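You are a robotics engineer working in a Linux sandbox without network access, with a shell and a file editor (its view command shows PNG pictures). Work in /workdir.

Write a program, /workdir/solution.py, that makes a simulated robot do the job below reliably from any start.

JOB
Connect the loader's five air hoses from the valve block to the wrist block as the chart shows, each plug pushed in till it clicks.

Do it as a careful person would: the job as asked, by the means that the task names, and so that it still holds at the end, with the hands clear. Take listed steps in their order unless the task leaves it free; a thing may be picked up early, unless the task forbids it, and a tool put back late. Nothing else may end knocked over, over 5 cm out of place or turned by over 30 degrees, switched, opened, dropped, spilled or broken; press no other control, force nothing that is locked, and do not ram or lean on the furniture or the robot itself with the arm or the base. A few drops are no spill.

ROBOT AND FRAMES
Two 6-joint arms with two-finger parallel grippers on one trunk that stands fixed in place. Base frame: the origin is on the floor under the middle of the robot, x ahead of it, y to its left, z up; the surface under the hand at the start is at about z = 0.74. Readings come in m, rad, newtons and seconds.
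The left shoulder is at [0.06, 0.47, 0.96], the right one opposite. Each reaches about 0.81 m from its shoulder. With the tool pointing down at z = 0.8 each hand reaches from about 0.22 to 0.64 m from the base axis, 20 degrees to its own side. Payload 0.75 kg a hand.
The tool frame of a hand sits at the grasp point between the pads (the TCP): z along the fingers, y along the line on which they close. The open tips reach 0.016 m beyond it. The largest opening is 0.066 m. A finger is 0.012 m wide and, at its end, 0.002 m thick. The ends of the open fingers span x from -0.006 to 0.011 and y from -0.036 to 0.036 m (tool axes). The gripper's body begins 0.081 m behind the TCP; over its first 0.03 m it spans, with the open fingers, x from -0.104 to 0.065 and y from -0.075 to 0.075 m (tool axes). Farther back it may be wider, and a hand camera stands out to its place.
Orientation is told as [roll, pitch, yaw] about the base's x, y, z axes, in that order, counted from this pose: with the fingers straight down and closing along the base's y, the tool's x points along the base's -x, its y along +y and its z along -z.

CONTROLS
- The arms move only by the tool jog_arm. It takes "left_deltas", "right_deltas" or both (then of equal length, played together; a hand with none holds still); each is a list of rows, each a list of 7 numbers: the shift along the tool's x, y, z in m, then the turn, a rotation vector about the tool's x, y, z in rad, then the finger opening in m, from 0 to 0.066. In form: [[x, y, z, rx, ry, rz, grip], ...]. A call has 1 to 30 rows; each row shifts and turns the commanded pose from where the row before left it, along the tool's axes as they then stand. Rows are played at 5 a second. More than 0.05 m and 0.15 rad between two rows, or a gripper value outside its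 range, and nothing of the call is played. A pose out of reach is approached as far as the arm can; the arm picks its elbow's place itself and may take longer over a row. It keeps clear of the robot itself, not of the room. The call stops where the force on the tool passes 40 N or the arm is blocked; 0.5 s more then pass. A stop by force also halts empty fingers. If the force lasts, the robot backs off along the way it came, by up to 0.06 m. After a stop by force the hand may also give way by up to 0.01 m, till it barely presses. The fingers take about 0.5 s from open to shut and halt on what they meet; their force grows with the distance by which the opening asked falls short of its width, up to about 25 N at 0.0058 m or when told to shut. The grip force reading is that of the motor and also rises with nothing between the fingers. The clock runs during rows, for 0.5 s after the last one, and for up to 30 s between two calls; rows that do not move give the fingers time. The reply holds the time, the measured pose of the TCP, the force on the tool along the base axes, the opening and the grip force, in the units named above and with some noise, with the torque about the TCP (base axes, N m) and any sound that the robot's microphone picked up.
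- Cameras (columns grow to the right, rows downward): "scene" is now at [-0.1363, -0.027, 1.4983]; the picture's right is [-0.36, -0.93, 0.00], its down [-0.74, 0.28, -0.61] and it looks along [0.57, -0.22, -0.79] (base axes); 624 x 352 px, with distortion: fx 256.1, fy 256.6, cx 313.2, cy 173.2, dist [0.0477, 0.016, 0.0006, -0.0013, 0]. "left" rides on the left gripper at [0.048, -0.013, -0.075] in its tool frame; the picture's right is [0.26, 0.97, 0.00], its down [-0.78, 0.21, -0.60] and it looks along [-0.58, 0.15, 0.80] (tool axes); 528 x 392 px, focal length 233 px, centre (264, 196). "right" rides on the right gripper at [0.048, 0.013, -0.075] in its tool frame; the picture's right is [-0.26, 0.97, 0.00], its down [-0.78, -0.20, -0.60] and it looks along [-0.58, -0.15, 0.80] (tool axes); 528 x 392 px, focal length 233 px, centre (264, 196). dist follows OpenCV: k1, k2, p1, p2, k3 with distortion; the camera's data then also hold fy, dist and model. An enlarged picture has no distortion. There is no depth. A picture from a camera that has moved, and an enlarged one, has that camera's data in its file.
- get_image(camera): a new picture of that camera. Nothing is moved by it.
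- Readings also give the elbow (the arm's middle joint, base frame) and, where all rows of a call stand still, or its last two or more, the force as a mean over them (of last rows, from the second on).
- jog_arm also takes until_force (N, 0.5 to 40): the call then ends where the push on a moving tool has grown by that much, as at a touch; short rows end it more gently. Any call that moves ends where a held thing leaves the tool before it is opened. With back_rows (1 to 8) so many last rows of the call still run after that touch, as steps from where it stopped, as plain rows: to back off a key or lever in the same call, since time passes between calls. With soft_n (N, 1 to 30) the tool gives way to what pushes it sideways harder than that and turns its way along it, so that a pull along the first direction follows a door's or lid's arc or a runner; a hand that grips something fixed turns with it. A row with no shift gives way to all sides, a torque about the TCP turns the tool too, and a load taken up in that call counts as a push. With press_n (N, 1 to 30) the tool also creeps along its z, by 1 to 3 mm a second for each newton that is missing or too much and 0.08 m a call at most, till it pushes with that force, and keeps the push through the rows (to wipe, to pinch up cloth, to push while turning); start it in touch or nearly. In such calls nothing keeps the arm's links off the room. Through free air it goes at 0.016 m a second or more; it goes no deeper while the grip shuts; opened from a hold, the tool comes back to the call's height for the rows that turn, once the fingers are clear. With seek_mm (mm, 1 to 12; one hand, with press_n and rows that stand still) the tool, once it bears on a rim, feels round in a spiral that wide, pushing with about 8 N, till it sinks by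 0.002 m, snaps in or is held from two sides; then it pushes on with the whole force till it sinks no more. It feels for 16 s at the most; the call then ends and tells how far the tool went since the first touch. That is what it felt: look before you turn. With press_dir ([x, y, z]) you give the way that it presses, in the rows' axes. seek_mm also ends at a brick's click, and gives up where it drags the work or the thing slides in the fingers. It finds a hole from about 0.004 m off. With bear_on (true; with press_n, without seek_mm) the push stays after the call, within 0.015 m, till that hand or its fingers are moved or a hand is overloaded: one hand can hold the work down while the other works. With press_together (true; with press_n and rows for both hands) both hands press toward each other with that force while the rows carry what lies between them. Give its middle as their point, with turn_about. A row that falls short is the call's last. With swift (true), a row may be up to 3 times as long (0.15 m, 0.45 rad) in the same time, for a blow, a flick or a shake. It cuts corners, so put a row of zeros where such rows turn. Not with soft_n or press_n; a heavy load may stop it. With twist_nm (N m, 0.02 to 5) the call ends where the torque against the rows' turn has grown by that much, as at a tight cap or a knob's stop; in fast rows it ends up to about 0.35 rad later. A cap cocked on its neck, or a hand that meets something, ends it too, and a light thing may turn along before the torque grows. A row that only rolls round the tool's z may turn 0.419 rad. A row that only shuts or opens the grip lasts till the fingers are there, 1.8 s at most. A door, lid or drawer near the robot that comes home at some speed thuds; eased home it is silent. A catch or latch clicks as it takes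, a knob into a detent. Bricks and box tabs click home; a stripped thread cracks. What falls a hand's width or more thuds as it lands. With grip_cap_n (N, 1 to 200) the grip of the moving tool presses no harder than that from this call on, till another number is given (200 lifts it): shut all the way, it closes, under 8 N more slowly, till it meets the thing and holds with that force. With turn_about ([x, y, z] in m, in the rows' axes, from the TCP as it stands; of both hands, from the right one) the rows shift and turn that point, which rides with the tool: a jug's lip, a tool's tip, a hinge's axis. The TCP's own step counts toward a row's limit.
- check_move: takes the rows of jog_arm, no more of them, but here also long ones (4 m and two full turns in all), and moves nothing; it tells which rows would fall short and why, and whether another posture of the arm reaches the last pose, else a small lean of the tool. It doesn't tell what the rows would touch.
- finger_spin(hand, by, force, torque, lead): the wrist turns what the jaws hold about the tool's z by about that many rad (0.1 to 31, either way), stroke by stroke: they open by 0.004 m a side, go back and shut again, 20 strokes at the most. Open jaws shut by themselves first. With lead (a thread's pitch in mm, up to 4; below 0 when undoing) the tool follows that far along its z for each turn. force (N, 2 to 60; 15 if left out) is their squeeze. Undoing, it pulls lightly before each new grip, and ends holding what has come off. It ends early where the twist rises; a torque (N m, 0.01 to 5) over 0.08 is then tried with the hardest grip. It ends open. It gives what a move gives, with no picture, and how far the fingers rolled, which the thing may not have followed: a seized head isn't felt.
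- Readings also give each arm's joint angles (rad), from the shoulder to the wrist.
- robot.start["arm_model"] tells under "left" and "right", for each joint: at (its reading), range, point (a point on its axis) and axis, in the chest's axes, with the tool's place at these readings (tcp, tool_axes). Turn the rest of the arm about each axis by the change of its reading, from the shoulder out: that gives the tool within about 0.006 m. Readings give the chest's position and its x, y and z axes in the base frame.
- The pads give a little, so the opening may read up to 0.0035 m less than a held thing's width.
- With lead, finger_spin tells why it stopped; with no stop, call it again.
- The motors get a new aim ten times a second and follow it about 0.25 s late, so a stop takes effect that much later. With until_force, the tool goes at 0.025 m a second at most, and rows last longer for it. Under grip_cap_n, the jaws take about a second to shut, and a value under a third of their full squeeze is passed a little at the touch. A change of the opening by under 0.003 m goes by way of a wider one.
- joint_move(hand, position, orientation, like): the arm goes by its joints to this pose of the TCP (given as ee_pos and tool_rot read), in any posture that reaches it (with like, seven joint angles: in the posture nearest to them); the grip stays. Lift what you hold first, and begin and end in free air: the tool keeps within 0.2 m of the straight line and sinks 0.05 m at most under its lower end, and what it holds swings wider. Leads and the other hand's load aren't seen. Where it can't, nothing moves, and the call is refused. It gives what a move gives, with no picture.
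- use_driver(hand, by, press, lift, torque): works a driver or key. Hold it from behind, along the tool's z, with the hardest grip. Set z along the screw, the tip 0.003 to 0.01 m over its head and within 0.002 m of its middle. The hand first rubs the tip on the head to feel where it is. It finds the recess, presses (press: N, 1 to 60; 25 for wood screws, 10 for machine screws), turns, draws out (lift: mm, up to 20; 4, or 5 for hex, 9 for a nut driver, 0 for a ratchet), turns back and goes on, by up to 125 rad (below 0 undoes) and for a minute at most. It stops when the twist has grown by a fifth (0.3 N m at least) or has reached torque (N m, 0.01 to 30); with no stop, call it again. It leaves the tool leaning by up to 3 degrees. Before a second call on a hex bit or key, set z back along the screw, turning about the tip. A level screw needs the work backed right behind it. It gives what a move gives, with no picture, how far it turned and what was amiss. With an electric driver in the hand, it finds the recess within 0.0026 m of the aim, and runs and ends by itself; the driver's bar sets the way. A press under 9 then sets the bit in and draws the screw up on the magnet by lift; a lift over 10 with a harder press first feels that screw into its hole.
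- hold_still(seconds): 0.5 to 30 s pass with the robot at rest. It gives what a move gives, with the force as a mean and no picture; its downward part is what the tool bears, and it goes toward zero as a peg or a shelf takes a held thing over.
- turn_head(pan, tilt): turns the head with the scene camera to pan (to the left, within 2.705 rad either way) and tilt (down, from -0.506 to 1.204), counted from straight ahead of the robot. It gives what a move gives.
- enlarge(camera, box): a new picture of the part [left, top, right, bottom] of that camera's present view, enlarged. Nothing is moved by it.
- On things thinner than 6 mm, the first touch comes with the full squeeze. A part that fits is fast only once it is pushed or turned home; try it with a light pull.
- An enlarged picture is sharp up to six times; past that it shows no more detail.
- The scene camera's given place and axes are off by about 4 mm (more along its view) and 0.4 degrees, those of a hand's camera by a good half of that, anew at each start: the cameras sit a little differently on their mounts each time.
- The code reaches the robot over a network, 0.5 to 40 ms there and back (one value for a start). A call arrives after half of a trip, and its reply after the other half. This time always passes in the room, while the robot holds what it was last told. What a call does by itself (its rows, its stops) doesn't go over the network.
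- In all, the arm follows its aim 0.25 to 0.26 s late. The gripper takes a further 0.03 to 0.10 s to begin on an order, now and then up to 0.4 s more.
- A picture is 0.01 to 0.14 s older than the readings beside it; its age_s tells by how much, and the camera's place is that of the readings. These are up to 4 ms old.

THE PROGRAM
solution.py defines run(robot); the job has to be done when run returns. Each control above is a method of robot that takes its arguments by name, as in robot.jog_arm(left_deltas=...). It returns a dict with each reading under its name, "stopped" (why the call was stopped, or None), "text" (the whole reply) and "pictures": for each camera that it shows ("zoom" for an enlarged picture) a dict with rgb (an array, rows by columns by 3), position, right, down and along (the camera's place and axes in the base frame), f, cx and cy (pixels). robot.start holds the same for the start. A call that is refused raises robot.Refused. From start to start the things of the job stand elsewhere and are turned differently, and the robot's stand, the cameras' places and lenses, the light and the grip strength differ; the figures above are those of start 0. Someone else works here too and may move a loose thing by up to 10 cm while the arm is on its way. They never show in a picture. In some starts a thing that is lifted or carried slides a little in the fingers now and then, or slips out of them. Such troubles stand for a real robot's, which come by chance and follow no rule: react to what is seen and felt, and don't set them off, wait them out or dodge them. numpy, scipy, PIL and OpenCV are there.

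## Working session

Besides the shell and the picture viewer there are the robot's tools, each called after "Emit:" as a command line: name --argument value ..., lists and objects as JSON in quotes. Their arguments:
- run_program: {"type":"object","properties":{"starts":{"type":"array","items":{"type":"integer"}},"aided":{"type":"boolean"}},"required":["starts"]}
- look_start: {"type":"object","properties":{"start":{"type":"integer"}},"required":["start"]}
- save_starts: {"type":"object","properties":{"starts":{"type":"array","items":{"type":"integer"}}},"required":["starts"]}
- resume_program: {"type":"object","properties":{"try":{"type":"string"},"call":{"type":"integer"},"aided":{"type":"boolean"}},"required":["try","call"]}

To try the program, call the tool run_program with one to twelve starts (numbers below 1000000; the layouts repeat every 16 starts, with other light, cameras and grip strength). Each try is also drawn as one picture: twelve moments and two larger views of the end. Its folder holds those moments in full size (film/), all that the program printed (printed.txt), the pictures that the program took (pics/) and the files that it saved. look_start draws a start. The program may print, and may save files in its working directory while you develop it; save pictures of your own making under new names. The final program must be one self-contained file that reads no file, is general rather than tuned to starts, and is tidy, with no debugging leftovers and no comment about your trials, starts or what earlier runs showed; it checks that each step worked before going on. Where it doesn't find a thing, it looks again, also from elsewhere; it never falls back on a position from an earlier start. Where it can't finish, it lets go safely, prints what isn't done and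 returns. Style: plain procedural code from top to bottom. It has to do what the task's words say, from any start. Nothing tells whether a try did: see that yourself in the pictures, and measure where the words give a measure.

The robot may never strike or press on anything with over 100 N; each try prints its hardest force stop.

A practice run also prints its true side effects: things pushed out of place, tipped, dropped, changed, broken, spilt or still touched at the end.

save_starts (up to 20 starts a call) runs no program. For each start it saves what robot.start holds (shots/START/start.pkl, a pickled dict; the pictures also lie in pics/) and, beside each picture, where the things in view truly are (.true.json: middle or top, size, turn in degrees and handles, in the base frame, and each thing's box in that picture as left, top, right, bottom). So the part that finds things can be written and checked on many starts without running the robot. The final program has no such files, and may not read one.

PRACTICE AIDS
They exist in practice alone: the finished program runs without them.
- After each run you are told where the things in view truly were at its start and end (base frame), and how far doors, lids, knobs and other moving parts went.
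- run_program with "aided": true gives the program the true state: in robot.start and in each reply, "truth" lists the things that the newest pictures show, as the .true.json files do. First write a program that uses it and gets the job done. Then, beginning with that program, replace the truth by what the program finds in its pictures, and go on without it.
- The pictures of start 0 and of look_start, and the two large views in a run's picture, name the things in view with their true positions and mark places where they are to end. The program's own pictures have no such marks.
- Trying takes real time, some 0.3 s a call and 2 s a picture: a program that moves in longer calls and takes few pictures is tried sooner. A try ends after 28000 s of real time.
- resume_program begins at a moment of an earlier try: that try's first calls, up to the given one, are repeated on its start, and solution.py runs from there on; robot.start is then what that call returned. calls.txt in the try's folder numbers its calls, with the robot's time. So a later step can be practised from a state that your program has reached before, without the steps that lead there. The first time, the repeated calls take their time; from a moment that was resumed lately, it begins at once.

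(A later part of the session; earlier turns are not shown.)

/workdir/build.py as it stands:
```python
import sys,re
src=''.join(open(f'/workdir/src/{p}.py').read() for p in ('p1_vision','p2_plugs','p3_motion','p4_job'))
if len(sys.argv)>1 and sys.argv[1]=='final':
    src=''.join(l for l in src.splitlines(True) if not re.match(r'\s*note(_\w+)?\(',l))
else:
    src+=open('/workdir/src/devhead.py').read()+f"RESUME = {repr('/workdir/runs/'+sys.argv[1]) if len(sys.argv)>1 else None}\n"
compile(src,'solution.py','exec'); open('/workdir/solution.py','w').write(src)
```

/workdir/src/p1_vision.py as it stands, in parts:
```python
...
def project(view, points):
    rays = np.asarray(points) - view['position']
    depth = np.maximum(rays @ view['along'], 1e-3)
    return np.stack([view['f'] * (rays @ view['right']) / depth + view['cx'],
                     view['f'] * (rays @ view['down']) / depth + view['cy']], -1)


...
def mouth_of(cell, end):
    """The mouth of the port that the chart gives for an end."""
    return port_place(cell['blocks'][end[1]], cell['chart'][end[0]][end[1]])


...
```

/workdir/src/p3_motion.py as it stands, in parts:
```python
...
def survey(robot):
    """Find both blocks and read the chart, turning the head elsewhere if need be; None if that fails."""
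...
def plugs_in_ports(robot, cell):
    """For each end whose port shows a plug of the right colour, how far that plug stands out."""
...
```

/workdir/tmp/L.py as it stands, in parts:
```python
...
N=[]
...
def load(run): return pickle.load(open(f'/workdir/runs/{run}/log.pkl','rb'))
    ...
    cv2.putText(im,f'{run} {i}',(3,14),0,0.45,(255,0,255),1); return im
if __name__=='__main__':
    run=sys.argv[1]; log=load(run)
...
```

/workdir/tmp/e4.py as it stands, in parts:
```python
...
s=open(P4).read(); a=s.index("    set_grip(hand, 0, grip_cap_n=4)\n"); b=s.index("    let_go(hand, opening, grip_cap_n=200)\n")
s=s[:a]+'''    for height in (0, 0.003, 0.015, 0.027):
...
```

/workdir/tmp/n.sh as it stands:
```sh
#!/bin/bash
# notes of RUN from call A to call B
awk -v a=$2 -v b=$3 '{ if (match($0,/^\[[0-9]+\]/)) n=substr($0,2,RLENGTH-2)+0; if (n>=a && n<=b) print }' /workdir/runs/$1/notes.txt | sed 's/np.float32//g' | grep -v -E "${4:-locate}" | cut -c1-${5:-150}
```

```bash
cd /workdir; tmp/n.sh 032_start103 535 600 'locate|touch|ring|well|check' 130 | awk 'NR<70' 
```

```text
[535]   glide -0.012 [-12.701   0.421  -0.089] [-6.3 -1.5  1.3] None
[536] hold 0.6037 [-4.125  0.889 14.356] [-0.984  0.009  0.178] 0.0145
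[536] sight [ 0.069 -0.441  0.173] nose [-10.821   0.9     2.227]
[537]   glide -0.008 [-6.64   0.032  1.212] [-6.2 -0.7  1.6] None
[538]   glide -0.005 [-4.506 -0.873  0.648] [-6.7 -0.1  0.7] None
[539]   glide -0.002 [-1.268 -0.066 -0.147] [-6.9 -1.6  0.5] None
[540]   glide 0.001 [-0.063 -0.718 -0.742] [-7.7 -2.   1.7] None
[541]   glide 0.004 [-0.101 -1.08  -1.459] [-10.1  -0.6   2.2] None
[542]   glide 0.006 [-0.019 -0.854 -3.634] [-17.9  -2.9   3.9] None
[545]   glide -0.03 [-34.258   0.865   2.99 ] [-3.6 -0.3 -0.6] None
[546] hold 0.5666 [-2.538  0.765 15.448] [-0.976  0.001  0.217] 0.0145
[546] sight [-0.295 -0.341 -0.52 ] nose [-35.945  -0.102   0.171]
[547]   glide -0.023 [-23.839   1.841   3.864] [-4.9 -1.7  1.6] None
[548]   glide -0.017 [-16.896   1.287   1.359] [-6.  -1.7  1.8] None
[549]   glide -0.012 [-11.731   0.653   0.793] [-5.7 -0.4  1.9] None
[550] hold 0.5967 [-4.167  1.11  15.231] [-0.981  0.007  0.195] 0.0145
[550] sight [-0.124  0.211  1.072] nose [-10.323   1.533   2.923]
[551]   glide -0.008 [-7.55  -0.398  0.535] [-5.9 -0.6  1.1] None
[552]   glide -0.005 [-5.418  0.043 -0.067] [-5.9 -0.5  1.9] None
[553]   glide -0.002 [-1.373  0.528 -0.497] [-5.6 -0.9  1.4] None
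[554]   glide 0.001 [-0.281 -0.246 -1.227] [-7.1 -1.2  2.5] None
[555]   glide 0.004 [-0.16   0.047 -2.193] [-10.4  -0.4   3.2] None
[556]   glide 0.006 [ 0.16   0.467 -4.379] [-18.5  -2.2   4.1] None
[559]   glide -0.03 [-35.228  -1.265   2.508] [-2.9 -1.4 -1.6] None
[560] hold 0.5621 [-2.123  0.711 15.419] [-0.976  0.003  0.219] 0.0145
[560] sight [-0.477  0.442 -0.387] nose [-37.686  -1.479   0.984]
[561]   glide -0.023 [-23.094   3.722   6.486] [-5.8 -1.2  1.6] None
[562]   glide -0.017 [-17.723   2.519   3.015] [-5.3 -0.3  2.6] None
[563]   glide -0.012 [-11.777   0.788   1.402] [-6.  -0.7  0.9] None
[564] hold 0.5851 [-4.159  0.857 14.309] [-0.984  0.009  0.177] 0.0145
[564] sight [ 0.493 -0.293  0.299] nose [-9.573  1.154  4.284]
[565]   glide -0.008 [-6.921  0.38   3.175] [-5.8 -1.3  0.3] None
[566]   glide -0.005 [-5.094 -0.461  2.454] [-6.4 -1.1  0.8] None
[567]   glide -0.002 [-2.548 -0.654  1.331] [-6.  -1.5  1.1] None
[568]   glide 0.001 [-0.238  0.286  1.197] [-8.6 -0.8  1.6] None
[569]   glide 0.004 [-0.191  0.511 -1.158] [-12.   -0.9   4.1] None
[570]   glide 0.006 [-0.231  0.538 -3.772] [-21.4  -2.1   5.7] None
[573]   glide -0.03 [-32.961   2.421   1.948] [-5.1 -0.3 -0.5] None
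[574] hold 0.5634 [-1.959  0.557 15.106] [-0.976  0.004  0.216] 0.0145
[574] sight [ 1.247 -0.389 -1.494] nose [-33.749   1.338  -1.703]
[575]   glide -0.023 [-23.738   0.206  -0.119] [-5.5 -2.1  2.3] None
[576]   glide -0.017 [-17.667   1.203  -0.447] [-5.7 -1.7  2.3] None
[577]   glide -0.012 [-11.118   0.598  -1.019] [-6.2 -1.   0.3] None
[578] hold 0.6016 [-3.955  0.991 14.557] [-0.984  0.011  0.18 ] 0.0145
[578] sight [-0.921  0.319  1.351] nose [-10.228   1.781   2.15 ]
[579]   glide -0.008 [-8.326  1.052 -0.399] [-6.1  0.1  1.2] None
[580]   glide -0.005 [-4.61  -0.317 -1.748] [-6.  -0.7  0.9] None
[581]   glide -0.002 [-2.647  0.065 -0.955] [-7.3 -0.5  1.6] None
[582]   glide 0.001 [-0.432  0.863 -2.049] [-9.1 -1.6  2.1] None
[583]   glide 0.004 [-0.074  0.659 -4.342] [-12.9  -1.6   2.7] None
[584]   glide 0.006 [ 0.095  0.737 -5.854] [-15.8  -0.7   5. ] None
[586] lay [ 0.277 -0.328  0.761]
[599] == after ('green', 1) FAILED 606.6
```

```bash
cd /workdir; tmp/n.sh 032_start106 440 520 'locate|touch|ring|well|glide|push' 170 | head -50; cd tmp; python3 L.py 032_start106 453 454
```

```text
[440] plugs 
     ('yellow', 0) [0.456 0.146] 76 rank -0.14 
     ('blue', 0) [0.258 0.178] 112 rank 0.34 
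     ('yellow', 1) [ 0.361 -0.3  ] -100 rank 0.82
[441] check left every row is in reach
[441] plan ('yellow', 0) left pitch 20.0 roll -24.0 cost 4.1327
[444] close 0.4756 [2.795 3.016 0.097] [-1.205 -4.984  0.097] [ 0.223  0.975 -0.024] [(0.7506471)]
[444] rooms [ 0.     0.     0.    17.329  0.14  26.213 11.719]
[444] == after ('yellow', 0) FAILED 460.9
[448] ports r0 0.0 g0 -0.8 w0 0.4 b1 0.2 r1 0.4 g1 0.2 w1 0.0
[450] plugs 
     ('yellow', 0) [0.456 0.146] 76 rank 0.18 
     ('blue', 0) [0.258 0.178] 112 rank 0.36 
     ('yellow', 1) [ 0.361 -0.3  ] -100 rank 0.82
[451] check left every row is in reach
[451] plan ('yellow', 0) left pitch 20.0 roll -24.0 cost 4.1327
[454] close 0.4991 [2.531 2.456 0.668] [-1.469 -5.544  0.668] [ 0.227  0.973 -0.036] [(0.74695545)]
[454] rooms [ 0.     0.     0.    17.596  0.    26.607 11.166]
[454] == after ('yellow', 0) FAILED 472.0
[458] ports r0 0.0 g0 -0.8 w0 0.4 b1 0.2 r1 0.4 g1 0.2 w1 0.0
[460] plugs 
     ('blue', 0) [0.258 0.178] 112 rank 0.34 
     ('yellow', 0) [0.456 0.146] 76 rank 0.46 
     ('yellow', 1) [ 0.361 -0.3  ] -100 rank 0.82
[461] check left every row is in reach
[461] plan ('blue', 0) left pitch 26.0 roll 8.0 cost 0.2339
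[464] close 0.6037 [ 0.394  6.042 -1.12 ] [ 0.394 -1.958 -1.12 ] [-0.424  0.905 -0.02 ] [(0.9245683)]
[464] rooms [100. 100. 100. 100. 100. 100. 100.]
[465] check left every row is in reach
[465] plan ('blue', 0) left pitch 26.0 roll 8.0 cost 0.2339
[467] close 0.6158 [-0.149  0.657  0.442] [ 0.851 -3.343 -0.678] [-0.427  0.904 -0.01 ] [(0.8681971)]
[474] gripped 0.0162 24.0 [-2.368 -0.379 14.667]
[476] hold 0.6383 [-1.34  -1.485 12.581] [-0.898  0.011  0.44 ] 0.0162
[476] insert ('blue', 0) roll 8.0 0.078
[479] error left [-6.186  0.875 -1.381] [-0.345  0.286  1.898]
[482] hold 0.6188 [-1.968 -2.113 13.593] [-0.892  0.007  0.453] 0.0162
[482] sight [ 0.748  0.467 -0.33 ] nose [-33.191   1.558  -1.102]
[486] hold 0.6099 [-1.764 -1.646 13.085] [-0.892  0.004  0.453] 0.0162
[486] sight [0.249 0.269 0.1  ] nose [-13.186  -0.426   0.318]
[497] HEARD snap
[499]   eased [13.877  0.028 -0.099] [-7.9  4.5  4.2]
[501] == after ('blue', 0) seated 524.6
[505] ports b0 -0.2 r0 0.0 g0 -0.8 w0 0.4 b1 0.2 r1 0.4 g1 0.2 w1 0.0
[507] plugs 
     ('yellow', 1) [ 0.361 -0.3  ] -100 rank -0.18
[508] check right every row is in reach
[508] plan ('yellow', 1) right pitch 26.0 roll 0.0 cost 0.126
[517] plugs 
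     ('yellow', 1) [ 0.361 -0.3  ] -100 rank -0.18
[518] check right every row is in reach[ WARN:0@1.191] global loadsave.cpp:275 findDecoder imread_('/workdir/runs/032_start106/v0453.png'): can't open/read file: check file path/integrity
Traceback (most recent call last):
  File "/workdir/tmp/L.py", line 22, in <module>
    else: mont([f'/workdir/runs/{run}/v{int(n):04d}.png' for n in sys.argv[2:]],'/workdir/tmp/a.png',3)
          ~~~~^^^^^^^^^^^^^^^^^^^^^^^^^^^^^^^^^^^^^^^^^^^^^^^^^^^^^^^^^^^^^^^^^^^^^^^^^^^^^^^^^^^^^^^^^
  File "/workdir/tmp/mont.py", line 9, in mont
    h=max(i.shape[0] for i in ims); w=max(i.shape[1] for i in ims)
  File "/workdir/tmp/mont.py", line 9, in <genexpr>
    h=max(i.shape[0] for i in ims); w=max(i.shape[1] for i in ims)
          ^^^^^^^
AttributeError: 'NoneType' object has no attribute 'shape'
```

```bash
cd /workdir; python3 build.py final; python3 tmp/lint.py | tr ' ' '\n' | grep -v nodoc | grep -c unused; grep -n "note\|open(\|pickle\|truth" solution.py; grep -n "#" solution.py; wc -l solution.py; md5sum solution.py
```

```text
0
56:# ---------------------------------------------------------------- geometry and pictures
153:# ---------------------------------------------------------------- the blocks
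284:# ---------------------------------------------------------------- the chart
345:# ---------------------------------------------------------------- plugs and rings
561:# ---------------------------------------------------------------- the hands
697:# ---------------------------------------------------------------- looking
800:# ---------------------------------------------------------------- planning
958:# ---------------------------------------------------------------- taking a plug
1076:# ---------------------------------------------------------------- freeing a plug by its hose
1168:# ---------------------------------------------------------------- plugging it in
1309:# ---------------------------------------------------------------- the job
1430 solution.py
81c19a428993bdcf49ba39e354d2c43b  solution.py
```

Emit:
run_program --starts '[2000,2001,2002,2003,2004,2005,2006,2007,2008,2009,2010,2011]'

```text
start 2000: the program ran to its end; ended at 653 s after 644 calls; force stops 0; side effects: none; picture: runs/033_start2000/film.png
truly, at the start (base frame, m): green air hose middle [0.325, -0.167, 0.744]; green hose plug middle [0.371, 0.058, 0.748], turned 50.0 degrees; green hose plug middle [0.315, -0.397, 0.748], turned 116.0 degrees; blue air hose middle [0.239, -0.004, 0.744]; blue hose plug middle [0.196, 0.223, 0.748], turned 101.0 degrees; blue hose plug middle [0.282, -0.231, 0.748], turned 21.0 degrees; white air hose middle [0.28, -0.101, 0.75]; white hose plug middle [0.307, 0.124, 0.748], turned 165.0 degrees; white hose plug middle [0.323, -0.323, 0.748], turned 21.0 degrees; red air hose middle [0.421, -0.021, 0.745]; red hose plug middle [0.478, 0.203, 0.748], turned 27.0 degrees; red hose plug middle [0.361, -0.243, 0.748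], turned 106.0 degrees; yellow air hose middle [0.435, -0.074, 0.743]; yellow hose plug middle [0.403, 0.154, 0.748], turned 53.0 degrees; yellow hose plug middle [0.443, -0.3, 0.748], turned 36.0 degrees
truly, at the end (base frame, m): green air hose middle [0.417, -0.127, 0.77]; green hose plug middle [0.504, 0.036, 0.785], turned -8.0 degrees; green hose plug middle [0.504, -0.288, 0.785], turned 92.0 degrees; blue air hose middle [0.416, 0.005, 0.774]; blue hose plug middle [0.504, 0.168, 0.785], turned 89.0 degrees; blue hose plug middle [0.504, -0.156, 0.785], turned 179.0 degrees; white air hose middle [0.392, -0.103, 0.765]; white hose plug middle [0.504, -0.008, 0.785], turned 89.0 degrees; white hose plug middle [0.504, -0.2, 0.785], turned 90.0 degrees; red air hose middle [0.399, 0.006, 0.761]; red hose plug middle [0.504, 0.124, 0.785], turned 88.0 degrees; red hose plug middle [0.504, -0.112, 0.784], turned -161.0 degrees; yellow air hose middle [0.417, -0.082, 0.768]; yellow hose plug middle [0.503, 0.08, 0.785], turned -87.0 degrees; yellow hose plug middle [0.504, -0.244, 0.785], turned 90.0 degrees; clamp nut middle [0.415, -0.64, 0.87], turned -90.0 degrees
Not done: the yellow hose is not plugged into the valve block.

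start 2001: the program ran to its end; ended at 517 s after 527 calls; force stops 0; side effects: none; picture: runs/033_start2001/film.png
truly, at the start (base frame, m): green air hose middle [0.219, -0.062, 0.744]; green hose plug middle [0.21, 0.168, 0.748], turned 71.0 degrees; green hose plug middle [0.228, -0.293, 0.748], turned 109.0 degrees; blue air hose middle [0.293, -0.007, 0.744]; blue hose plug middle [0.292, 0.224, 0.748], turned 92.0 degrees; blue hose plug middle [0.294, -0.238, 0.748], turned 95.0 degrees; white air hose middle [0.334, -0.042, 0.744]; white hose plug middle [0.331, 0.189, 0.748], turned 69.0 degrees; white hose plug middle [0.337, -0.273, 0.748], turned 107.0 degrees; red air hose middle [0.428, -0.172, 0.743]; red hose plug middle [0.431, 0.058, 0.748], turned 73.0 degrees; red hose plug middle [0.403, -0.402, 0.748], turned 99.0 degrees; yellow air hose middle [0.467, -0.035, 0.743]; yellow hose plug middle [0.456, 0.196, 0.748], turned 81.0 degrees; yellow hose plug middle [0.477, -0.266, 0.748], turned 163.0 degrees; new cartridge middle [0.385, -0.5, 0.77], turned 90.0 degrees
truly, at the end (base frame, m): green air hose middle [0.415, -0.125, 0.775]; green hose plug middle [0.504, 0.036, 0.785], turned -90.0 degrees; green hose plug middle [0.504, -0.288, 0.784], turned -90.0 degrees; blue air hose middle [0.416, 0.006, 0.772]; blue hose plug middle [0.504, 0.168, 0.785], turned -75.0 degrees; blue hose plug middle [0.504, -0.156, 0.785], turned 93.0 degrees; white air hose middle [0.391, -0.104, 0.763]; white hose plug middle [0.504, -0.007, 0.785], turned -91.0 degrees; white hose plug middle [0.504, -0.2, 0.785], turned 97.0 degrees; red air hose middle [0.402, -0.013, 0.76]; red hose plug middle [0.504, 0.124, 0.785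], turned 91.0 degrees; red hose plug middle [0.504, -0.112, 0.785], turned 100.0 degrees; yellow air hose middle [0.434, -0.066, 0.762]; yellow hose plug middle [0.504, 0.08, 0.785], turned 90.0 degrees; yellow hose plug middle [0.504, -0.244, 0.785], turned -91.0 degrees; clamp nut middle [0.415, -0.64, 0.87], turned -90.0 degrees

start 2002: the program ran to its end; ended at 515 s after 506 calls; force stops 0; side effects: none; picture: runs/033_start2002/film.png
truly, at the start (base frame, m): green air hose middle [0.225, -0.178, 0.744]; green hose plug middle [0.241, 0.052, 0.748], turned 65.0 degrees; green hose plug middle [0.209, -0.409, 0.748], turned 102.0 degrees; blue air hose middle [0.285, -0.165, 0.744]; blue hose plug middle [0.284, 0.066, 0.748], turned 93.0 degrees; blue hose plug middle [0.286, -0.396, 0.748], turned 95.0 degrees; white air hose middle [0.33, -0.16, 0.744]; white hose plug middle [0.33, 0.071, 0.748], turned 62.0 degrees; white hose plug middle [0.33, -0.391, 0.748], turned 110.0 degrees; red air hose middle [0.368, -0.181, 0.743]; red hose plug middle [0.363, 0.05, 0.748], turned 35.0 degrees; red hose plug middle [0.372, -0.412, 0.748], turned 128.0 degrees; yellow air hose middle [0.454, -0.246, 0.743]; yellow hose plug middle [0.448, -0.015, 0.748], turned 56.0 degrees; yellow hose plug middle [0.459, -0.477, 0.748], turned 141.0 degrees; new cartridge middle [0.385, -0.6, 0.77], turned 90.0 degrees
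truly, at the end (base frame, m): green air hose middle [0.416, -0.225, 0.775]; green hose plug middle [0.504, -0.064, 0.785], turned -90.0 degrees; green hose plug middle [0.504, -0.388, 0.785], turned -91.0 degrees; blue air hose middle [0.416, -0.094, 0.773]; blue hose plug middle [0.504, 0.068, 0.785], turned -94.0 degrees; blue hose plug middle [0.504, -0.256, 0.785], turned 97.0 degrees; white air hose middle [0.391, -0.204, 0.762]; white hose plug middle [0.504, -0.108, 0.785], turned -85.0 degrees; white hose plug middle [0.504, -0.3, 0.785], turned 93.0 degrees; red air hose middle [0.396, -0.096, 0.761]; red hose plug middle [0.504, 0.024, 0.784], turned -78.0 degrees; red hose plug middle [0.504, -0.212, 0.785], turned 93.0 degrees; yellow air hose middle [0.419, -0.183, 0.767]; yellow hose plug middle [0.504, -0.02, 0.785], turned 79.0 degrees; yellow hose plug middle [0.504, -0.344, 0.785], turned 90.0 degrees; new cartridge middle [0.385, -0.6, 0.77], turned 90.0 degrees

start 2003: the program ran to its end; ended at 519 s after 509 calls; force stops 1, the hardest at 40 N; side effects: none; picture: runs/033_start2003/film.png
truly, at the start (base frame, m): green air hose middle [0.316, -0.146, 0.744]; green hose plug middle [0.297, 0.083, 0.748], turned 62.0 degrees; green hose plug middle [0.352, -0.374, 0.748], turned 100.0 degrees; blue air hose middle [0.251, -0.014, 0.744]; blue hose plug middle [0.235, 0.216, 0.748], turned 88.0 degrees; blue hose plug middle [0.271, -0.244, 0.748], turned 103.0 degrees; white air hose middle [0.32, -0.056, 0.745]; white hose plug middle [0.304, 0.173, 0.748], turned 121.0 degrees; white hose plug middle [0.303, -0.286, 0.748], turned -99.0 degrees; red air hose middle [0.407, -0.013, 0.743]; red hose plug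 middle [0.355, 0.212, 0.748], turned 65.0 degrees; red hose plug middle [0.436, -0.241, 0.748], turned 88.0 degrees; yellow air hose middle [0.459, -0.126, 0.743]; yellow hose plug middle [0.421, 0.101, 0.748], turned 31.0 degrees; yellow hose plug middle [0.49, -0.355, 0.748], turned 159.0 degrees; hose chart middle [0.719, -0.019, 0.873], turned -85.0 degrees
truly, at the end (base frame, m): green air hose middle [0.417, -0.126, 0.769]; green hose plug middle [0.504, 0.036, 0.785], turned -90.0 degrees; green hose plug middle [0.504, -0.288, 0.785], turned 97.0 degrees; blue air hose middle [0.415, 0.006, 0.777]; blue hose plug middle [0.504, 0.168, 0.785], turned -90.0 degrees; blue hose plug middle [0.504, -0.156, 0.785], turned -90.0 degrees; white air hose middle [0.39, -0.104, 0.764]; white hose plug middle [0.504, -0.008, 0.785], turned -90.0 degrees; white hose plug middle [0.504, -0.2, 0.785], turned -90.0 degrees; red air hose middle [0.397, 0.005, 0.761]; red hose plug middle [0.504, 0.124, 0.785], turned 86.0 degrees; red hose plug middle [0.504, -0.112, 0.785], turned 91.0 degrees; yellow air hose middle [0.419, -0.083, 0.765]; yellow hose plug middle [0.504, 0.08, 0.785], turned 90.0 degrees; yellow hose plug middle [0.504, -0.244, 0.785], turned 90.0 degrees; clamp nut middle [0.415, -0.64, 0.87], turned -90.0 degrees

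start 2004: the program ran to its end; ended at 539 s after 507 calls; force stops 0; side effects: none; picture: runs/033_start2004/film.png
truly, at the start (base frame, m): green air hose middle [0.331, -0.178, 0.743]; green hose plug middle [0.265, 0.043, 0.748], turned 52.0 degrees; green hose plug middle [0.394, -0.399, 0.748], turned 29.0 degrees; blue air hose middle [0.247, -0.016, 0.744]; blue hose plug middle [0.224, 0.214, 0.748], turned 94.0 degrees; blue hose plug middle [0.27, -0.246, 0.748], turned 102.0 degrees; white air hose middle [0.31, -0.014, 0.744]; white hose plug middle [0.284, 0.215, 0.748], turned 59.0 degrees; white hose plug middle [0.31, -0.243, 0.748], turned -100.0 degrees; red air hose middle [0.358, -0.09, 0.744]; red hose plug middle [0.359, 0.141, 0.748], turned 68.0 degrees; red hose plug middle [0.344, -0.32, 0.748], turned -98.0 degrees; yellow air hose middle [0.453, -0.099, 0.743]; yellow hose plug middle [0.47, 0.132, 0.748], turned 51.0 degrees; yellow hose plug middle [0.436, -0.329, 0.748], turned 136.0 degrees; new cartridge middle [0.385, -0.5, 0.77], turned 90.0 degrees
truly, at the end (base frame, m): green air hose middle [0.416, -0.129, 0.771]; green hose plug middle [0.504, 0.036, 0.785], turned -89.0 degrees; green hose plug middle [0.504, -0.288, 0.785], turned 90.0 degrees; blue air hose middle [0.414, 0.009, 0.777]; blue hose plug middle [0.504, 0.168, 0.785], turned -88.0 degrees; blue hose plug middle [0.504, -0.156, 0.785], turned -90.0 degrees; white air hose middle [0.391, -0.104, 0.763]; white hose plug middle [0.504, -0.008, 0.785], turned -91.0 degrees; white hose plug middle [0.504, -0.2, 0.785], turned 94.0 degrees; red air hose middle [0.405, -0.01, 0.766]; red hose plug middle [0.504, 0.124, 0.785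], turned -90.0 degrees; red hose plug middle [0.504, -0.112, 0.785], turned 83.0 degrees; yellow air hose middle [0.418, -0.082, 0.765]; yellow hose plug middle [0.504, 0.08, 0.785], turned 89.0 degrees; yellow hose plug middle [0.504, -0.244, 0.785], turned 94.0 degrees; clamp nut middle [0.415, -0.64, 0.87], turned -90.0 degrees

start 2005: the program ran to its end; ended at 558 s after 516 calls; force stops 0; side effects: none; picture: runs/033_start2005/film.png
truly, at the start (base frame, m): green air hose middle [0.263, -0.086, 0.744]; green hose plug middle [0.226, 0.142, 0.748], turned 96.0 degrees; green hose plug middle [0.301, -0.314, 0.748], turned 98.0 degrees; blue air hose middle [0.278, 0.031, 0.744]; blue hose plug middle [0.282, 0.262, 0.748], turned 73.0 degrees; blue hose plug middle [0.27, -0.2, 0.748], turned -94.0 degrees; white air hose middle [0.394, -0.087, 0.746]; white hose plug middle [0.333, 0.135, 0.748], turned 15.0 degrees; white hose plug middle [0.432, -0.314, 0.748], turned -175.0 degrees; red air hose middle [0.367, -0.086, 0.743]; red hose plug middle [0.389, 0.143, 0.748], turned 28.0 degrees; red hose plug middle [0.369, -0.314, 0.748], turned -178.0 degrees; yellow air hose middle [0.451, 0.034, 0.743]; yellow hose plug middle [0.453, 0.265, 0.748], turned 51.0 degrees; yellow hose plug middle [0.448, -0.197, 0.748], turned 141.0 degrees; new cartridge middle [0.385, -0.45, 0.77], turned 90.0 degrees
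truly, at the end (base frame, m): green air hose middle [0.415, -0.076, 0.777]; green hose plug middle [0.504, 0.086, 0.785], turned -89.0 degrees; green hose plug middle [0.504, -0.238, 0.785], turned 92.0 degrees; blue air hose middle [0.414, 0.056, 0.773]; blue hose plug middle [0.504, 0.218, 0.785], turned 80.0 degrees; blue hose plug middle [0.504, -0.106, 0.785], turned -124.0 degrees; white air hose middle [0.39, -0.055, 0.765]; white hose plug middle [0.504, 0.042, 0.785], turned -89.0 degrees; white hose plug middle [0.504, -0.15, 0.785], turned -90.0 degrees; red air hose middle [0.402, 0.045, 0.771]; red hose plug middle [0.504, 0.174, 0.785], turned 87.0 degrees; red hose plug middle [0.504, -0.062, 0.785], turned 112.0 degrees; yellow air hose middle [0.419, -0.032, 0.766]; yellow hose plug middle [0.504, 0.13, 0.785], turned 90.0 degrees; yellow hose plug middle [0.504, -0.194, 0.785], turned 91.0 degrees; clamp nut middle [0.415, -0.59, 0.87], turned -90.0 degrees

start 2006: the program ran to its end; ended at 571 s after 579 calls; force stops 0; side effects: none; picture: runs/033_start2006/film.png
truly, at the start (base frame, m): green air hose middle [0.222, -0.058, 0.744]; green hose plug middle [0.231, 0.173, 0.748], turned 84.0 degrees; green hose plug middle [0.214, -0.288, 0.748], turned 118.0 degrees; blue air hose middle [0.273, -0.01, 0.744]; blue hose plug middle [0.274, 0.22, 0.748], turned 95.0 degrees; blue hose plug middle [0.228, -0.234, 0.748], turned 0.0 degrees; white air hose middle [0.302, -0.1, 0.744]; white hose plug middle [0.309, 0.131, 0.748], turned 72.0 degrees; white hose plug middle [0.293, -0.331, 0.748], turned 126.0 degrees; red air hose middle [0.482, -0.182, 0.743]; red hose plug middle [0.478, 0.05, 0.748],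 turned 35.0 degrees; red hose plug middle [0.486, -0.412, 0.748], turned 128.0 degrees; yellow air hose middle [0.404, -0.002, 0.743]; yellow hose plug middle [0.406, 0.229, 0.748], turned 54.0 degrees; yellow hose plug middle [0.402, -0.233, 0.748], turned 140.0 degrees; hose chart middle [0.72, -0.001, 0.873], turned -85.0 degrees
truly, at the end (base frame, m): green air hose middle [0.415, -0.127, 0.776]; green hose plug middle [0.504, 0.036, 0.785], turned -90.0 degrees; green hose plug middle [0.504, -0.288, 0.784], turned -93.0 degrees; blue air hose middle [0.415, 0.006, 0.774]; blue hose plug middle [0.504, 0.168, 0.785], turned -90.0 degrees; blue hose plug middle [0.504, -0.156, 0.785], turned -91.0 degrees; white air hose middle [0.39, -0.104, 0.762]; white hose plug middle [0.504, -0.008, 0.785], turned -84.0 degrees; white hose plug middle [0.504, -0.2, 0.784], turned 98.0 degrees; red air hose middle [0.397, 0.005, 0.761]; red hose plug middle [0.504, 0.124, 0.785], turned 89.0 degrees; red hose plug middle [0.504, -0.112, 0.785], turned 93.0 degrees; yellow air hose middle [0.418, -0.082, 0.768]; yellow hose plug middle [0.504, 0.08, 0.785], turned 88.0 degrees; yellow hose plug middle [0.504, -0.244, 0.785], turned 94.0 degrees; clamp nut middle [0.415, -0.64, 0.87], turned -90.0 degrees

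start 2007: the program ran to its end; ended at 555 s after 569 calls; force stops 0; side effects: none; picture: runs/033_start2007/film.png
truly, at the start (base frame, m): green air hose middle [0.23, -0.129, 0.744]; green hose plug middle [0.212, 0.101, 0.748], turned 73.0 degrees; green hose plug middle [0.248, -0.36, 0.748], turned 111.0 degrees; blue air hose middle [0.282, -0.105, 0.744]; blue hose plug middle [0.274, 0.126, 0.748], turned 94.0 degrees; blue hose plug middle [0.289, -0.336, 0.748], turned 97.0 degrees; white air hose middle [0.32, -0.176, 0.744]; white hose plug middle [0.316, 0.055, 0.748], turned 69.0 degrees; white hose plug middle [0.323, -0.407, 0.748], turned 107.0 degrees; red air hose middle [0.47, -0.195, 0.743]; red hose plug middle [0.478, 0.036, 0.748], turned 32.0 degrees; red hose plug middle [0.462, -0.426, 0.748], turned 125.0 degrees; yellow air hose middle [0.421, -0.131, 0.743]; yellow hose plug middle [0.421, 0.1, 0.748], turned 55.0 degrees; yellow hose plug middle [0.42, -0.362, 0.748], turned 140.0 degrees; new cartridge middle [0.385, -0.6, 0.77], turned 90.0 degrees
truly, at the end (base frame, m): green air hose middle [0.416, -0.227, 0.774]; green hose plug middle [0.504, -0.064, 0.785], turned -90.0 degrees; green hose plug middle [0.504, -0.388, 0.785], turned -96.0 degrees; blue air hose middle [0.416, -0.093, 0.772]; blue hose plug middle [0.504, 0.068, 0.784], turned 20.0 degrees; blue hose plug middle [0.504, -0.256, 0.785], turned 91.0 degrees; white air hose middle [0.391, -0.205, 0.762]; white hose plug middle [0.504, -0.108, 0.785], turned 73.0 degrees; white hose plug middle [0.504, -0.3, 0.785], turned 91.0 degrees; red air hose middle [0.397, -0.095, 0.761]; red hose plug middle [0.504, 0.024, 0.785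], turned 91.0 degrees; red hose plug middle [0.504, -0.212, 0.785], turned 91.0 degrees; yellow air hose middle [0.418, -0.181, 0.767]; yellow hose plug middle [0.504, -0.02, 0.785], turned 89.0 degrees; yellow hose plug middle [0.504, -0.344, 0.785], turned 91.0 degrees; new cartridge middle [0.385, -0.6, 0.77], turned 90.0 degrees

start 2008: the program ran to its end; ended at 1007 s after 968 calls; force stops 0; side effects: none; picture: runs/033_start2008/film.png
truly, at the start (base frame, m): green air hose middle [0.217, -0.212, 0.744]; green hose plug middle [0.22, 0.016, 0.748], turned 1.0 degrees; green hose plug middle [0.228, -0.44, 0.748], turned -11.0 degrees; blue air hose middle [0.24, -0.126, 0.745]; blue hose plug middle [0.283, 0.101, 0.748], turned 33.0 degrees; white air hose middle [0.325, -0.188, 0.744]; white hose plug middle [0.322, 0.043, 0.748], turned 69.0 degrees; white hose plug middle [0.328, -0.419, 0.748], turned 107.0 degrees; red air hose middle [0.375, -0.162, 0.743]; red hose plug middle [0.374, 0.069, 0.748], turned 34.0 degrees; red hose plug middle [0.375, -0.393, 0.748], turned 127.0 degrees; yellow air hose middle [0.457, -0.116, 0.743]; yellow hose plug middle [0.478, 0.114, 0.748], turned 50.0 degrees; yellow hose plug middle [0.436, -0.346, 0.748], turned 135.0 degrees; new cartridge middle [0.385, -0.6, 0.77], turned 90.0 degrees; clamp nut middle [0.415, -0.74, 0.87], turned -90.0 degrees
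truly, at the end (base frame, m): green air hose middle [0.415, -0.223, 0.776]; green hose plug middle [0.504, -0.064, 0.785], turned -88.0 degrees; green hose plug middle [0.504, -0.388, 0.785], turned -91.0 degrees; blue air hose middle [0.438, -0.083, 0.781]; blue hose plug middle [0.504, 0.068, 0.785], turned -90.0 degrees; blue hose plug middle [0.503, -0.256, 0.784], turned -90.0 degrees; white air hose middle [0.391, -0.203, 0.761]; white hose plug middle [0.504, -0.108, 0.785], turned -83.0 degrees; white hose plug middle [0.504, -0.3, 0.785], turned 94.0 degrees; red air hose middle [0.397, -0.095, 0.761]; red hose plug middle [0.504, 0.024, 0.785], turned -85.0 degrees; red hose plug middle [0.504, -0.212, 0.785], turned 93.0 degrees; yellow air hose middle [0.418, -0.183, 0.764]; yellow hose plug middle [0.504, -0.021, 0.785], turned 79.0 degrees; yellow hose plug middle [0.504, -0.344, 0.785], turned 91.0 degrees; new cartridge middle [0.385, -0.6, 0.77], turned 90.0 degrees

start 2009: the program ran to its end; ended at 532 s after 518 calls; force stops 0; side effects: none; picture: runs/033_start2009/film.png
truly, at the start (base frame, m): green air hose middle [0.302, -0.151, 0.744]; green hose plug middle [0.264, 0.077, 0.748], turned 78.0 degrees; green hose plug middle [0.339, -0.379, 0.748], turned 116.0 degrees; blue air hose middle [0.255, -0.02, 0.744]; blue hose plug middle [0.246, 0.211, 0.748], turned 95.0 degrees; blue hose plug middle [0.265, -0.25, 0.748], turned 97.0 degrees; white air hose middle [0.437, -0.126, 0.744]; white hose plug middle [0.449, 0.105, 0.748], turned 66.0 degrees; white hose plug middle [0.425, -0.357, 0.748], turned 103.0 degrees; red air hose middle [0.363, -0.024, 0.743]; red hose plug middle [0.36, 0.207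, 0.748], turned 35.0 degrees; red hose plug middle [0.366, -0.255, 0.748], turned 128.0 degrees; yellow air hose middle [0.47, -0.063, 0.743]; yellow hose plug middle [0.48, 0.168, 0.748], turned 53.0 degrees; yellow hose plug middle [0.46, -0.294, 0.748], turned 138.0 degrees; hose chart middle [0.724, -0.063, 0.873], turned -88.0 degrees
truly, at the end (base frame, m): green air hose middle [0.416, -0.126, 0.775]; green hose plug middle [0.504, 0.036, 0.785], turned -94.0 degrees; green hose plug middle [0.504, -0.288, 0.785], turned 92.0 degrees; blue air hose middle [0.416, 0.006, 0.773]; blue hose plug middle [0.504, 0.168, 0.785], turned -89.0 degrees; blue hose plug middle [0.504, -0.156, 0.785], turned 91.0 degrees; white air hose middle [0.391, -0.103, 0.762]; white hose plug middle [0.504, -0.008, 0.785], turned 89.0 degrees; white hose plug middle [0.504, -0.2, 0.785], turned 91.0 degrees; red air hose middle [0.396, 0.005, 0.764]; red hose plug middle [0.504, 0.124, 0.785], turned -87.0 degrees; red hose plug middle [0.504, -0.112, 0.785], turned 97.0 degrees; yellow air hose middle [0.42, -0.082, 0.763]; yellow hose plug middle [0.504, 0.08, 0.785], turned 89.0 degrees; yellow hose plug middle [0.504, -0.244, 0.784], turned 93.0 degrees; clamp nut middle [0.415, -0.64, 0.87], turned -90.0 degrees

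start 2010: the program ran to its end; ended at 648 s after 629 calls; force stops 0; side effects: none; picture: runs/033_start2010/film.png
truly, at the start (base frame, m): green air hose middle [0.297, -0.149, 0.743]; green hose plug middle [0.23, 0.072, 0.748], turned 57.0 degrees; green hose plug middle [0.356, -0.371, 0.748], turned 43.0 degrees; blue air hose middle [0.255, -0.079, 0.745]; blue hose plug middle [0.275, 0.151, 0.748], turned 6.0 degrees; blue hose plug middle [0.242, -0.309, 0.748], turned 171.0 degrees; white air hose middle [0.316, -0.078, 0.745]; white hose plug middle [0.325, 0.153, 0.748], turned 35.0 degrees; white hose plug middle [0.291, -0.307, 0.748], turned -124.0 degrees; red air hose middle [0.448, -0.168, 0.743]; red hose plug middle [0.478, 0.061, 0.748], turned 27.0 degrees; red hose plug middle [0.418, -0.397, 0.748], turned 119.0 degrees; yellow air hose middle [0.412, -0.077, 0.743]; yellow hose plug middle [0.461, 0.149, 0.748], turned 39.0 degrees; yellow hose plug middle [0.362, -0.302, 0.748], turned 129.0 degrees; new cartridge middle [0.385, -0.5, 0.77], turned 90.0 degrees
truly, at the end (base frame, m): green air hose middle [0.418, -0.127, 0.774]; green hose plug middle [0.504, 0.036, 0.785], turned -89.0 degrees; green hose plug middle [0.504, -0.288, 0.785], turned 91.0 degrees; blue air hose middle [0.414, 0.007, 0.774]; blue hose plug middle [0.504, 0.167, 0.785], turned -88.0 degrees; blue hose plug middle [0.504, -0.156, 0.785], turned -92.0 degrees; white air hose middle [0.39, -0.097, 0.762]; white hose plug middle [0.504, -0.008, 0.785], turned -89.0 degrees; white hose plug middle [0.504, -0.2, 0.785], turned -90.0 degrees; red air hose middle [0.397, 0.005, 0.769]; red hose plug middle [0.504, 0.124,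 0.785], turned 91.0 degrees; red hose plug middle [0.504, -0.112, 0.785], turned 115.0 degrees; yellow air hose middle [0.428, -0.097, 0.767]; yellow hose plug middle [0.504, 0.08, 0.785], turned -90.0 degrees; yellow hose plug middle [0.504, -0.244, 0.785], turned 93.0 degrees; clamp nut middle [0.415, -0.64, 0.87], turned -90.0 degrees

start 2011: the program ran to its end; ended at 568 s after 580 calls; force stops 0; side effects: none; picture: runs/033_start2011/film.png
truly, at the start (base frame, m): green air hose middle [0.243, -0.035, 0.744]; green hose plug middle [0.24, 0.196, 0.748], turned 69.0 degrees; green hose plug middle [0.245, -0.266, 0.748], turned 107.0 degrees; blue air hose middle [0.281, -0.125, 0.744]; blue hose plug middle [0.273, 0.106, 0.748], turned 94.0 degrees; blue hose plug middle [0.288, -0.356, 0.748], turned 97.0 degrees; white air hose middle [0.327, -0.043, 0.744]; white hose plug middle [0.331, 0.188, 0.748], turned 68.0 degrees; white hose plug middle [0.324, -0.274, 0.748], turned 105.0 degrees; red air hose middle [0.368, -0.067, 0.743]; red hose plug middle [0.37, 0.164, 0.748], turned 34.0 degrees; red hose plug middle [0.366, -0.298, 0.748], turned 126.0 degrees; yellow air hose middle [0.432, -0.123, 0.743]; yellow hose plug middle [0.453, 0.107, 0.748], turned 49.0 degrees; yellow hose plug middle [0.41, -0.353, 0.748], turned 135.0 degrees; hose chart middle [0.701, -0.104, 0.873], turned -88.0 degrees
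truly, at the end (base frame, m): green air hose middle [0.415, -0.125, 0.774]; green hose plug middle [0.504, 0.036, 0.785], turned -89.0 degrees; green hose plug middle [0.504, -0.288, 0.784], turned -91.0 degrees; blue air hose middle [0.416, 0.006, 0.772]; blue hose plug middle [0.504, 0.168, 0.785], turned -89.0 degrees; blue hose plug middle [0.504, -0.156, 0.785], turned 98.0 degrees; white air hose middle [0.391, -0.104, 0.762]; white hose plug middle [0.504, -0.008, 0.785], turned -82.0 degrees; white hose plug middle [0.504, -0.2, 0.785], turned 96.0 degrees; red air hose middle [0.397, 0.006, 0.761]; red hose plug middle [0.504, 0.124, 0.785], turned 77.0 degrees; red hose plug middle [0.504, -0.112, 0.785], turned 100.0 degrees; yellow air hose middle [0.419, -0.082, 0.765]; yellow hose plug middle [0.504, 0.08, 0.785], turned 90.0 degrees; yellow hose plug middle [0.504, -0.244, 0.784], turned 100.0 degrees; clamp nut middle [0.415, -0.64, 0.87], turned -90.0 degrees
```

```bash
cd /workdir; ls runs/033_start2000 runs/033_start2000/film; ls runs/033_start2000/pics | wc -l; ls runs/033_start2000/pics | tail -8; head -c 1200 runs/033_start2000/calls.txt; echo; grep -n -i "snap\|pop\|thud\|stopped\|click" runs/033_start2000/calls.txt | cut -c1-200 | head -40
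```

```text
runs/033_start2000:
calls.txt
film
film.png
pics
printed.txt
solution.py

runs/033_start2000/film:
00_0s.png
01_29s.png
02_52s.png
03_87s.png
04_124s.png
05_155s.png
06_217s.png
07_271s.png
08_376s.png
09_513s.png
10_570s.png
11_653s.png
280
692_zoom.json
692_zoom.png
693_zoom.json
693_zoom.png
694_zoom.json
694_zoom.png
695_zoom.json
695_zoom.png
1 2.6 s jog_arm
2 4.9 s jog_arm
3 6.0 s turn_head
4 6.0 s get_image
5 6.0 s enlarge
6 8.0 s enlarge
7 8.2 s enlarge
8 8.3 s enlarge
9 11.2 s jog_arm
10 11.2 s get_image
11 12.4 s jog_arm
12 15.2 s jog_arm
13 17.5 s jog_arm
14 17.5 s get_image
15 20.2 s jog_arm
16 20.2 s enlarge
17 20.3 s enlarge
18 20.3 s enlarge
19 20.3 s enlarge
20 22.5 s check_move
21 25.2 s jog_arm
22 26.4 s jog_arm
23 26.4 s enlarge
24 27.3 s check_move
25 28.8 s jog_arm
26 28.8 s enlarge
27 30.6 s jog_arm
28 31.3 s jog_arm
29 32.0 s jog_arm
30 32.7 s jog_arm
31 33.4 s jog_arm
32 34.1 s jog_arm
33 34.8 s jog_arm
34 35.5 s jog_arm
35 36.3 s jog_arm
36 37.6 s jog_arm
37 38.9 s jog_arm
38 38.9 s enlarge
39 40.9 s jog_arm
40 43.7 s jog_arm
41 43.7 s get_image
42 45.6 s jog_arm
43 46.8 s jog_arm
44 46.8 s enlarge
45 48.3 s jog_arm
46 49.2 s jog_arm
47 49.9 s jog_arm
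48 49.9 s enlarge
49 51.3 s jog_arm
50 52.0 s jog_arm
51 52.7 s jog_arm
52 53.4 s jog_arm
53 54.1 s jog_arm
54 54.8 s jog_arm
55 56.1 s jog_arm
56 57.5 s jog_arm
57 58.8 s jog_arm
58 60.1 s jog_arm
59 61.4 s jog_arm
60 63.5 s jog_arm
61 64.6 s jog_arm
62 66.1 s jog_arm
63 67.2 s jog_arm
64 70.2 s jog_arm
65 70.2 s enlarge
66 70.4 s enlarge
67 70.4 s enl
```

View /workdir/runs/033_start2000/film.png

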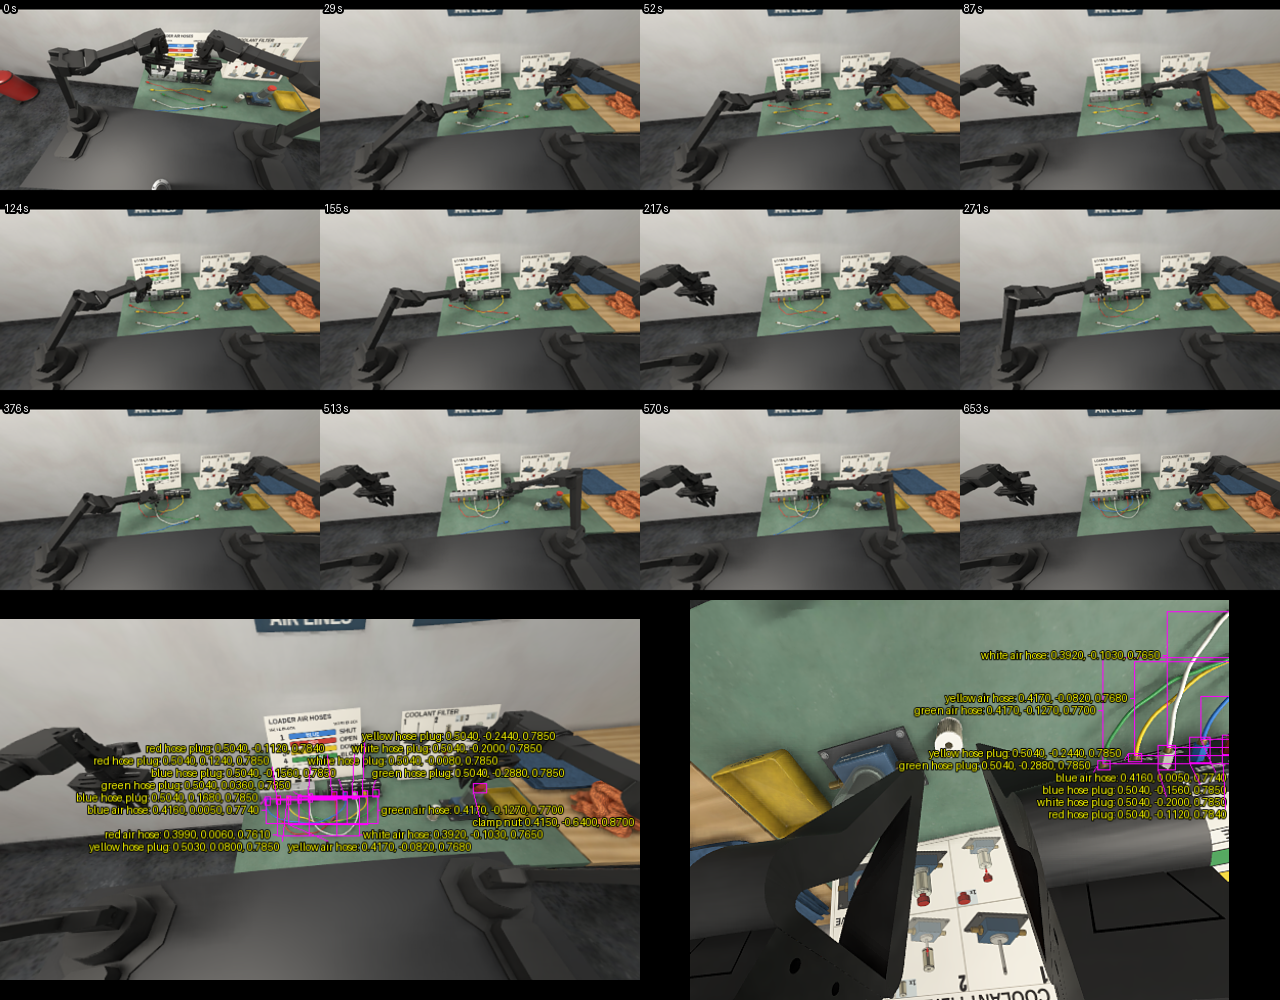

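```bash
cd /workdir; ls runs/033_start2000/pics | head -24 | tr '\n' ' '; cat runs/033_start2000/pics/$(ls runs/033_start2000/pics | grep zoom.json | head -1); echo; grep -v "jog_arm\|enlarge\|check_move\|get_image" runs/033_start2000/calls.txt | head; grep -c . runs/033_start2000/calls.txt
```

```text
000_left.json 000_left.png 000_right.json 000_right.png 000_scene.json 000_scene.png 005_scene.json 005_scene.png 006_zoom.json 006_zoom.png 007_zoom.json 007_zoom.png 008_zoom.json 008_zoom.png 009_zoom.json 009_zoom.png 012_left.json 012_left.png 017_right.json 017_right.png 019_zoom.json 019_zoom.png 020_zoom.json 020_zoom.png {"position": [-0.1282, -0.0064, 1.503], "right": [-0.081, -0.9967, 0.0], "down": [-0.7483, 0.0608, -0.6606], "along": [0.6584, -0.0535, -0.7507], "f": 693.6, "cx": 305.8, "cy": 211.1, "age_s": 0.1}
3 6.0 s turn_head
644
```

```bash
cd /workdir/tmp; cat > R.py <<'EOF'
# replay port readings from a final-build try's pictures: python3 R.py RUN
from L import *
import json,os
def pics(run):
    out=[]
    for j in sorted(glob.glob(f'/workdir/runs/{run}/pics/*.json'),key=lambda p:int(os.path.basename(p).split('_')[0])):
        if 'true' in j: continue
        d=json.load(open(j)); d={k:np.array(v) if isinstance(v,list) else v for k,v in d.items()}
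        d['file']=j[:-5]+'.png'; d['n']=int(os.path.basename(j).split('_')[0]); d['kind']=os.path.basename(j).split('_')[1][:-5]; out.append(d)
    return [p for p in out if p['n']>0]
def ld(p): return {**p,'rgb':cv2.imread(p['file'])[...,::-1].copy()}
class Fake:
    def __init__(s,ps): s.ps=list(ps)
    def turn_head(s,**k): pass
    def get_image(s,camera): return {'pictures':{camera:ld(s.ps.pop(0))}}
    def enlarge(s,**k): return {'pictures':{'zoom':ld(s.ps.pop(0))}}
def replay(run):
    ps=pics(run); cell=survey(Fake(ps))
    calls=[l.split() for l in open(f'/workdir/runs/{run}/calls.txt')]
    pc=[c for c in calls if c[3] in('get_image','enlarge')]
    assert len(pc)==len(ps),(len(pc),len(ps))
    for p,c in zip(ps,pc): p['call']=int(c[0]); p['t']=float(c[1])
    z=[p for p in ps[5:] if p['kind']=='zoom' and p['position'][2]>1.3 and p['f']>1200]
    return ps,cell,z
if __name__=='__main__':
    ps,cell,z=replay(sys.argv[1])
    for a,b in zip(z[::2],z[1::2]):
        plugs_in_ports(Fake([a,b]),cell); print(a['call'],a['n'],a['t'],N[-1][1])
EOF
python3 R.py 033_start2000
```

```text
16 19 20.2 
65 77 70.2 g0 0.0
111 131 119.2 g0 0.0 y1 0.2
159 185 168.9 y0 -1.0 g0 0.0 y1 0.2
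206 237 216.6 r0 0.0 y0 -0.8 g0 0.0 y1 0.2
253 287 267.8 r0 -0.2 y0 0.0 g0 0.0 r1 1.0 y1 0.2
276 312 294.2 r0 -0.2 y0 0.4 g0 0.0 r1 1.2 y1 0.2
299 337 320.9 r0 -0.2 y0 0.6 g0 0.0 r1 1.0 y1 0.2
322 361 347.7 r0 -0.2 y0 0.8 g0 0.0 r1 1.0 y1 0.2
371 413 399.4 r0 -0.2 y0 0.8 g0 0.0 w0 0.0 r1 1.0 y1 0.2
447 492 473.2 r0 -0.2 y0 0.8 g0 0.0 w0 0.2 r1 1.0 y1 0.2 w1 0.8
493 540 519.6 r0 -0.2 y0 0.8 g0 0.2 w0 0.2 r1 1.0 y1 0.0 g1 0.4 w1 0.8
560 609 573.4 r0 -0.2 y0 0.8 g0 0.2 w0 0.2 b1 0.6 r1 1.0 y1 0.0 g1 0.2 w1 0.6
593 643 603.9 r0 -0.2 y0 0.8 g0 0.2 w0 0.2 b1 0.6 r1 1.0 y1 0.2 g1 0.4 w1 0.6
641 692 650.8 b0 -0.6 r0 -0.2 y0 0.8 g0 0.0 w0 0.2 b1 0.8 r1 1.0 y1 0.2 g1 0.2 w1 0.6
643 694 652.2 b0 -0.6 r0 -0.2 y0 0.8 g0 0.0 w0 0.2 b1 0.6 r1 1.0 y1 0.2 g1 0.2 w1 0.6
```

```bash
cd /workdir/tmp; cat > R2.py <<'EOF'
from R import *
run=sys.argv[1]; end=(sys.argv[2],int(sys.argv[3])); ps,cell,z=replay(run)
ims=[]
for p in z[end[1]::2]:
    if p['call'] in map(int,sys.argv[4:]) or p['call']-1 in map(int,sys.argv[4:]):
        v=ld(p); m=mouth_of(cell,end); c=project(v,m-[0.012,0,0]).astype(int)
        im=cv2.resize(v['rgb'][c[1]-40:c[1]+40,c[0]-30:c[0]+30,::-1],None,fx=5,fy=5,interpolation=cv2.INTER_CUBIC).copy()
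        cv2.putText(im,str(p['call']),(3,14),0,0.5,(255,0,255),1); ims.append(im)
cv2.imwrite('a.png',np.hstack(ims))
EOF
python3 R2.py 033_start2000 yellow 0 159 206 253 276 299 322; sed -n 250,325p ../runs/033_start2000/calls.txt | awk '{printf "%s:%s:%s ", $1,$2,substr($4,1,3)}'
```

```text
250:264.1:jog 251:265.0:jog 252:267.7:jog 253:267.8:enl 254:268.1:enl 255:271.4:jog 256:272.1:jog 257:272.1:get 258:273.9:jog 259:273.9:enl 260:275.2:jog 261:276.3:jog 262:277.2:jog 263:277.9:jog 264:279.2:jog 265:279.2:enl 266:281.0:jog 267:282.3:jog 268:283.4:jog 269:284.5:jog 270:285.6:jog 271:287.5:jog 272:288.8:jog 273:290.3:jog 274:291.4:jog 275:294.1:jog 276:294.2:enl 277:294.6:enl 278:297.9:jog 279:298.9:jog 280:298.9:get 281:300.5:jog 282:300.5:enl 283:301.8:jog 284:302.9:jog 285:303.8:jog 286:304.6:jog 287:305.9:jog 288:305.9:enl 289:307.6:jog 290:309.0:jog 291:310.3:jog 292:311.4:jog 293:312.5:jog 294:314.4:jog 295:315.7:jog 296:317.2:jog 297:318.1:jog 298:320.8:jog 299:320.9:enl 300:321.3:enl 301:324.5:jog 302:325.4:jog 303:325.4:get 304:326.9:jog 305:327.0:enl 306:328.3:jog 307:329.4:jog 308:330.3:jog 309:331.1:jog 310:332.4:jog 311:332.4:enl 312:334.0:jog 313:335.3:jog 314:336.6:jog 315:337.9:jog 316:339.2:jog 317:341.1:jog 318:342.4:jog 319:343.9:jog 320:344.9:jog 321:347.7:jog 322:347.7:enl 323:348.1:enl 324:348.4:enl 325:348.4:enl 
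```

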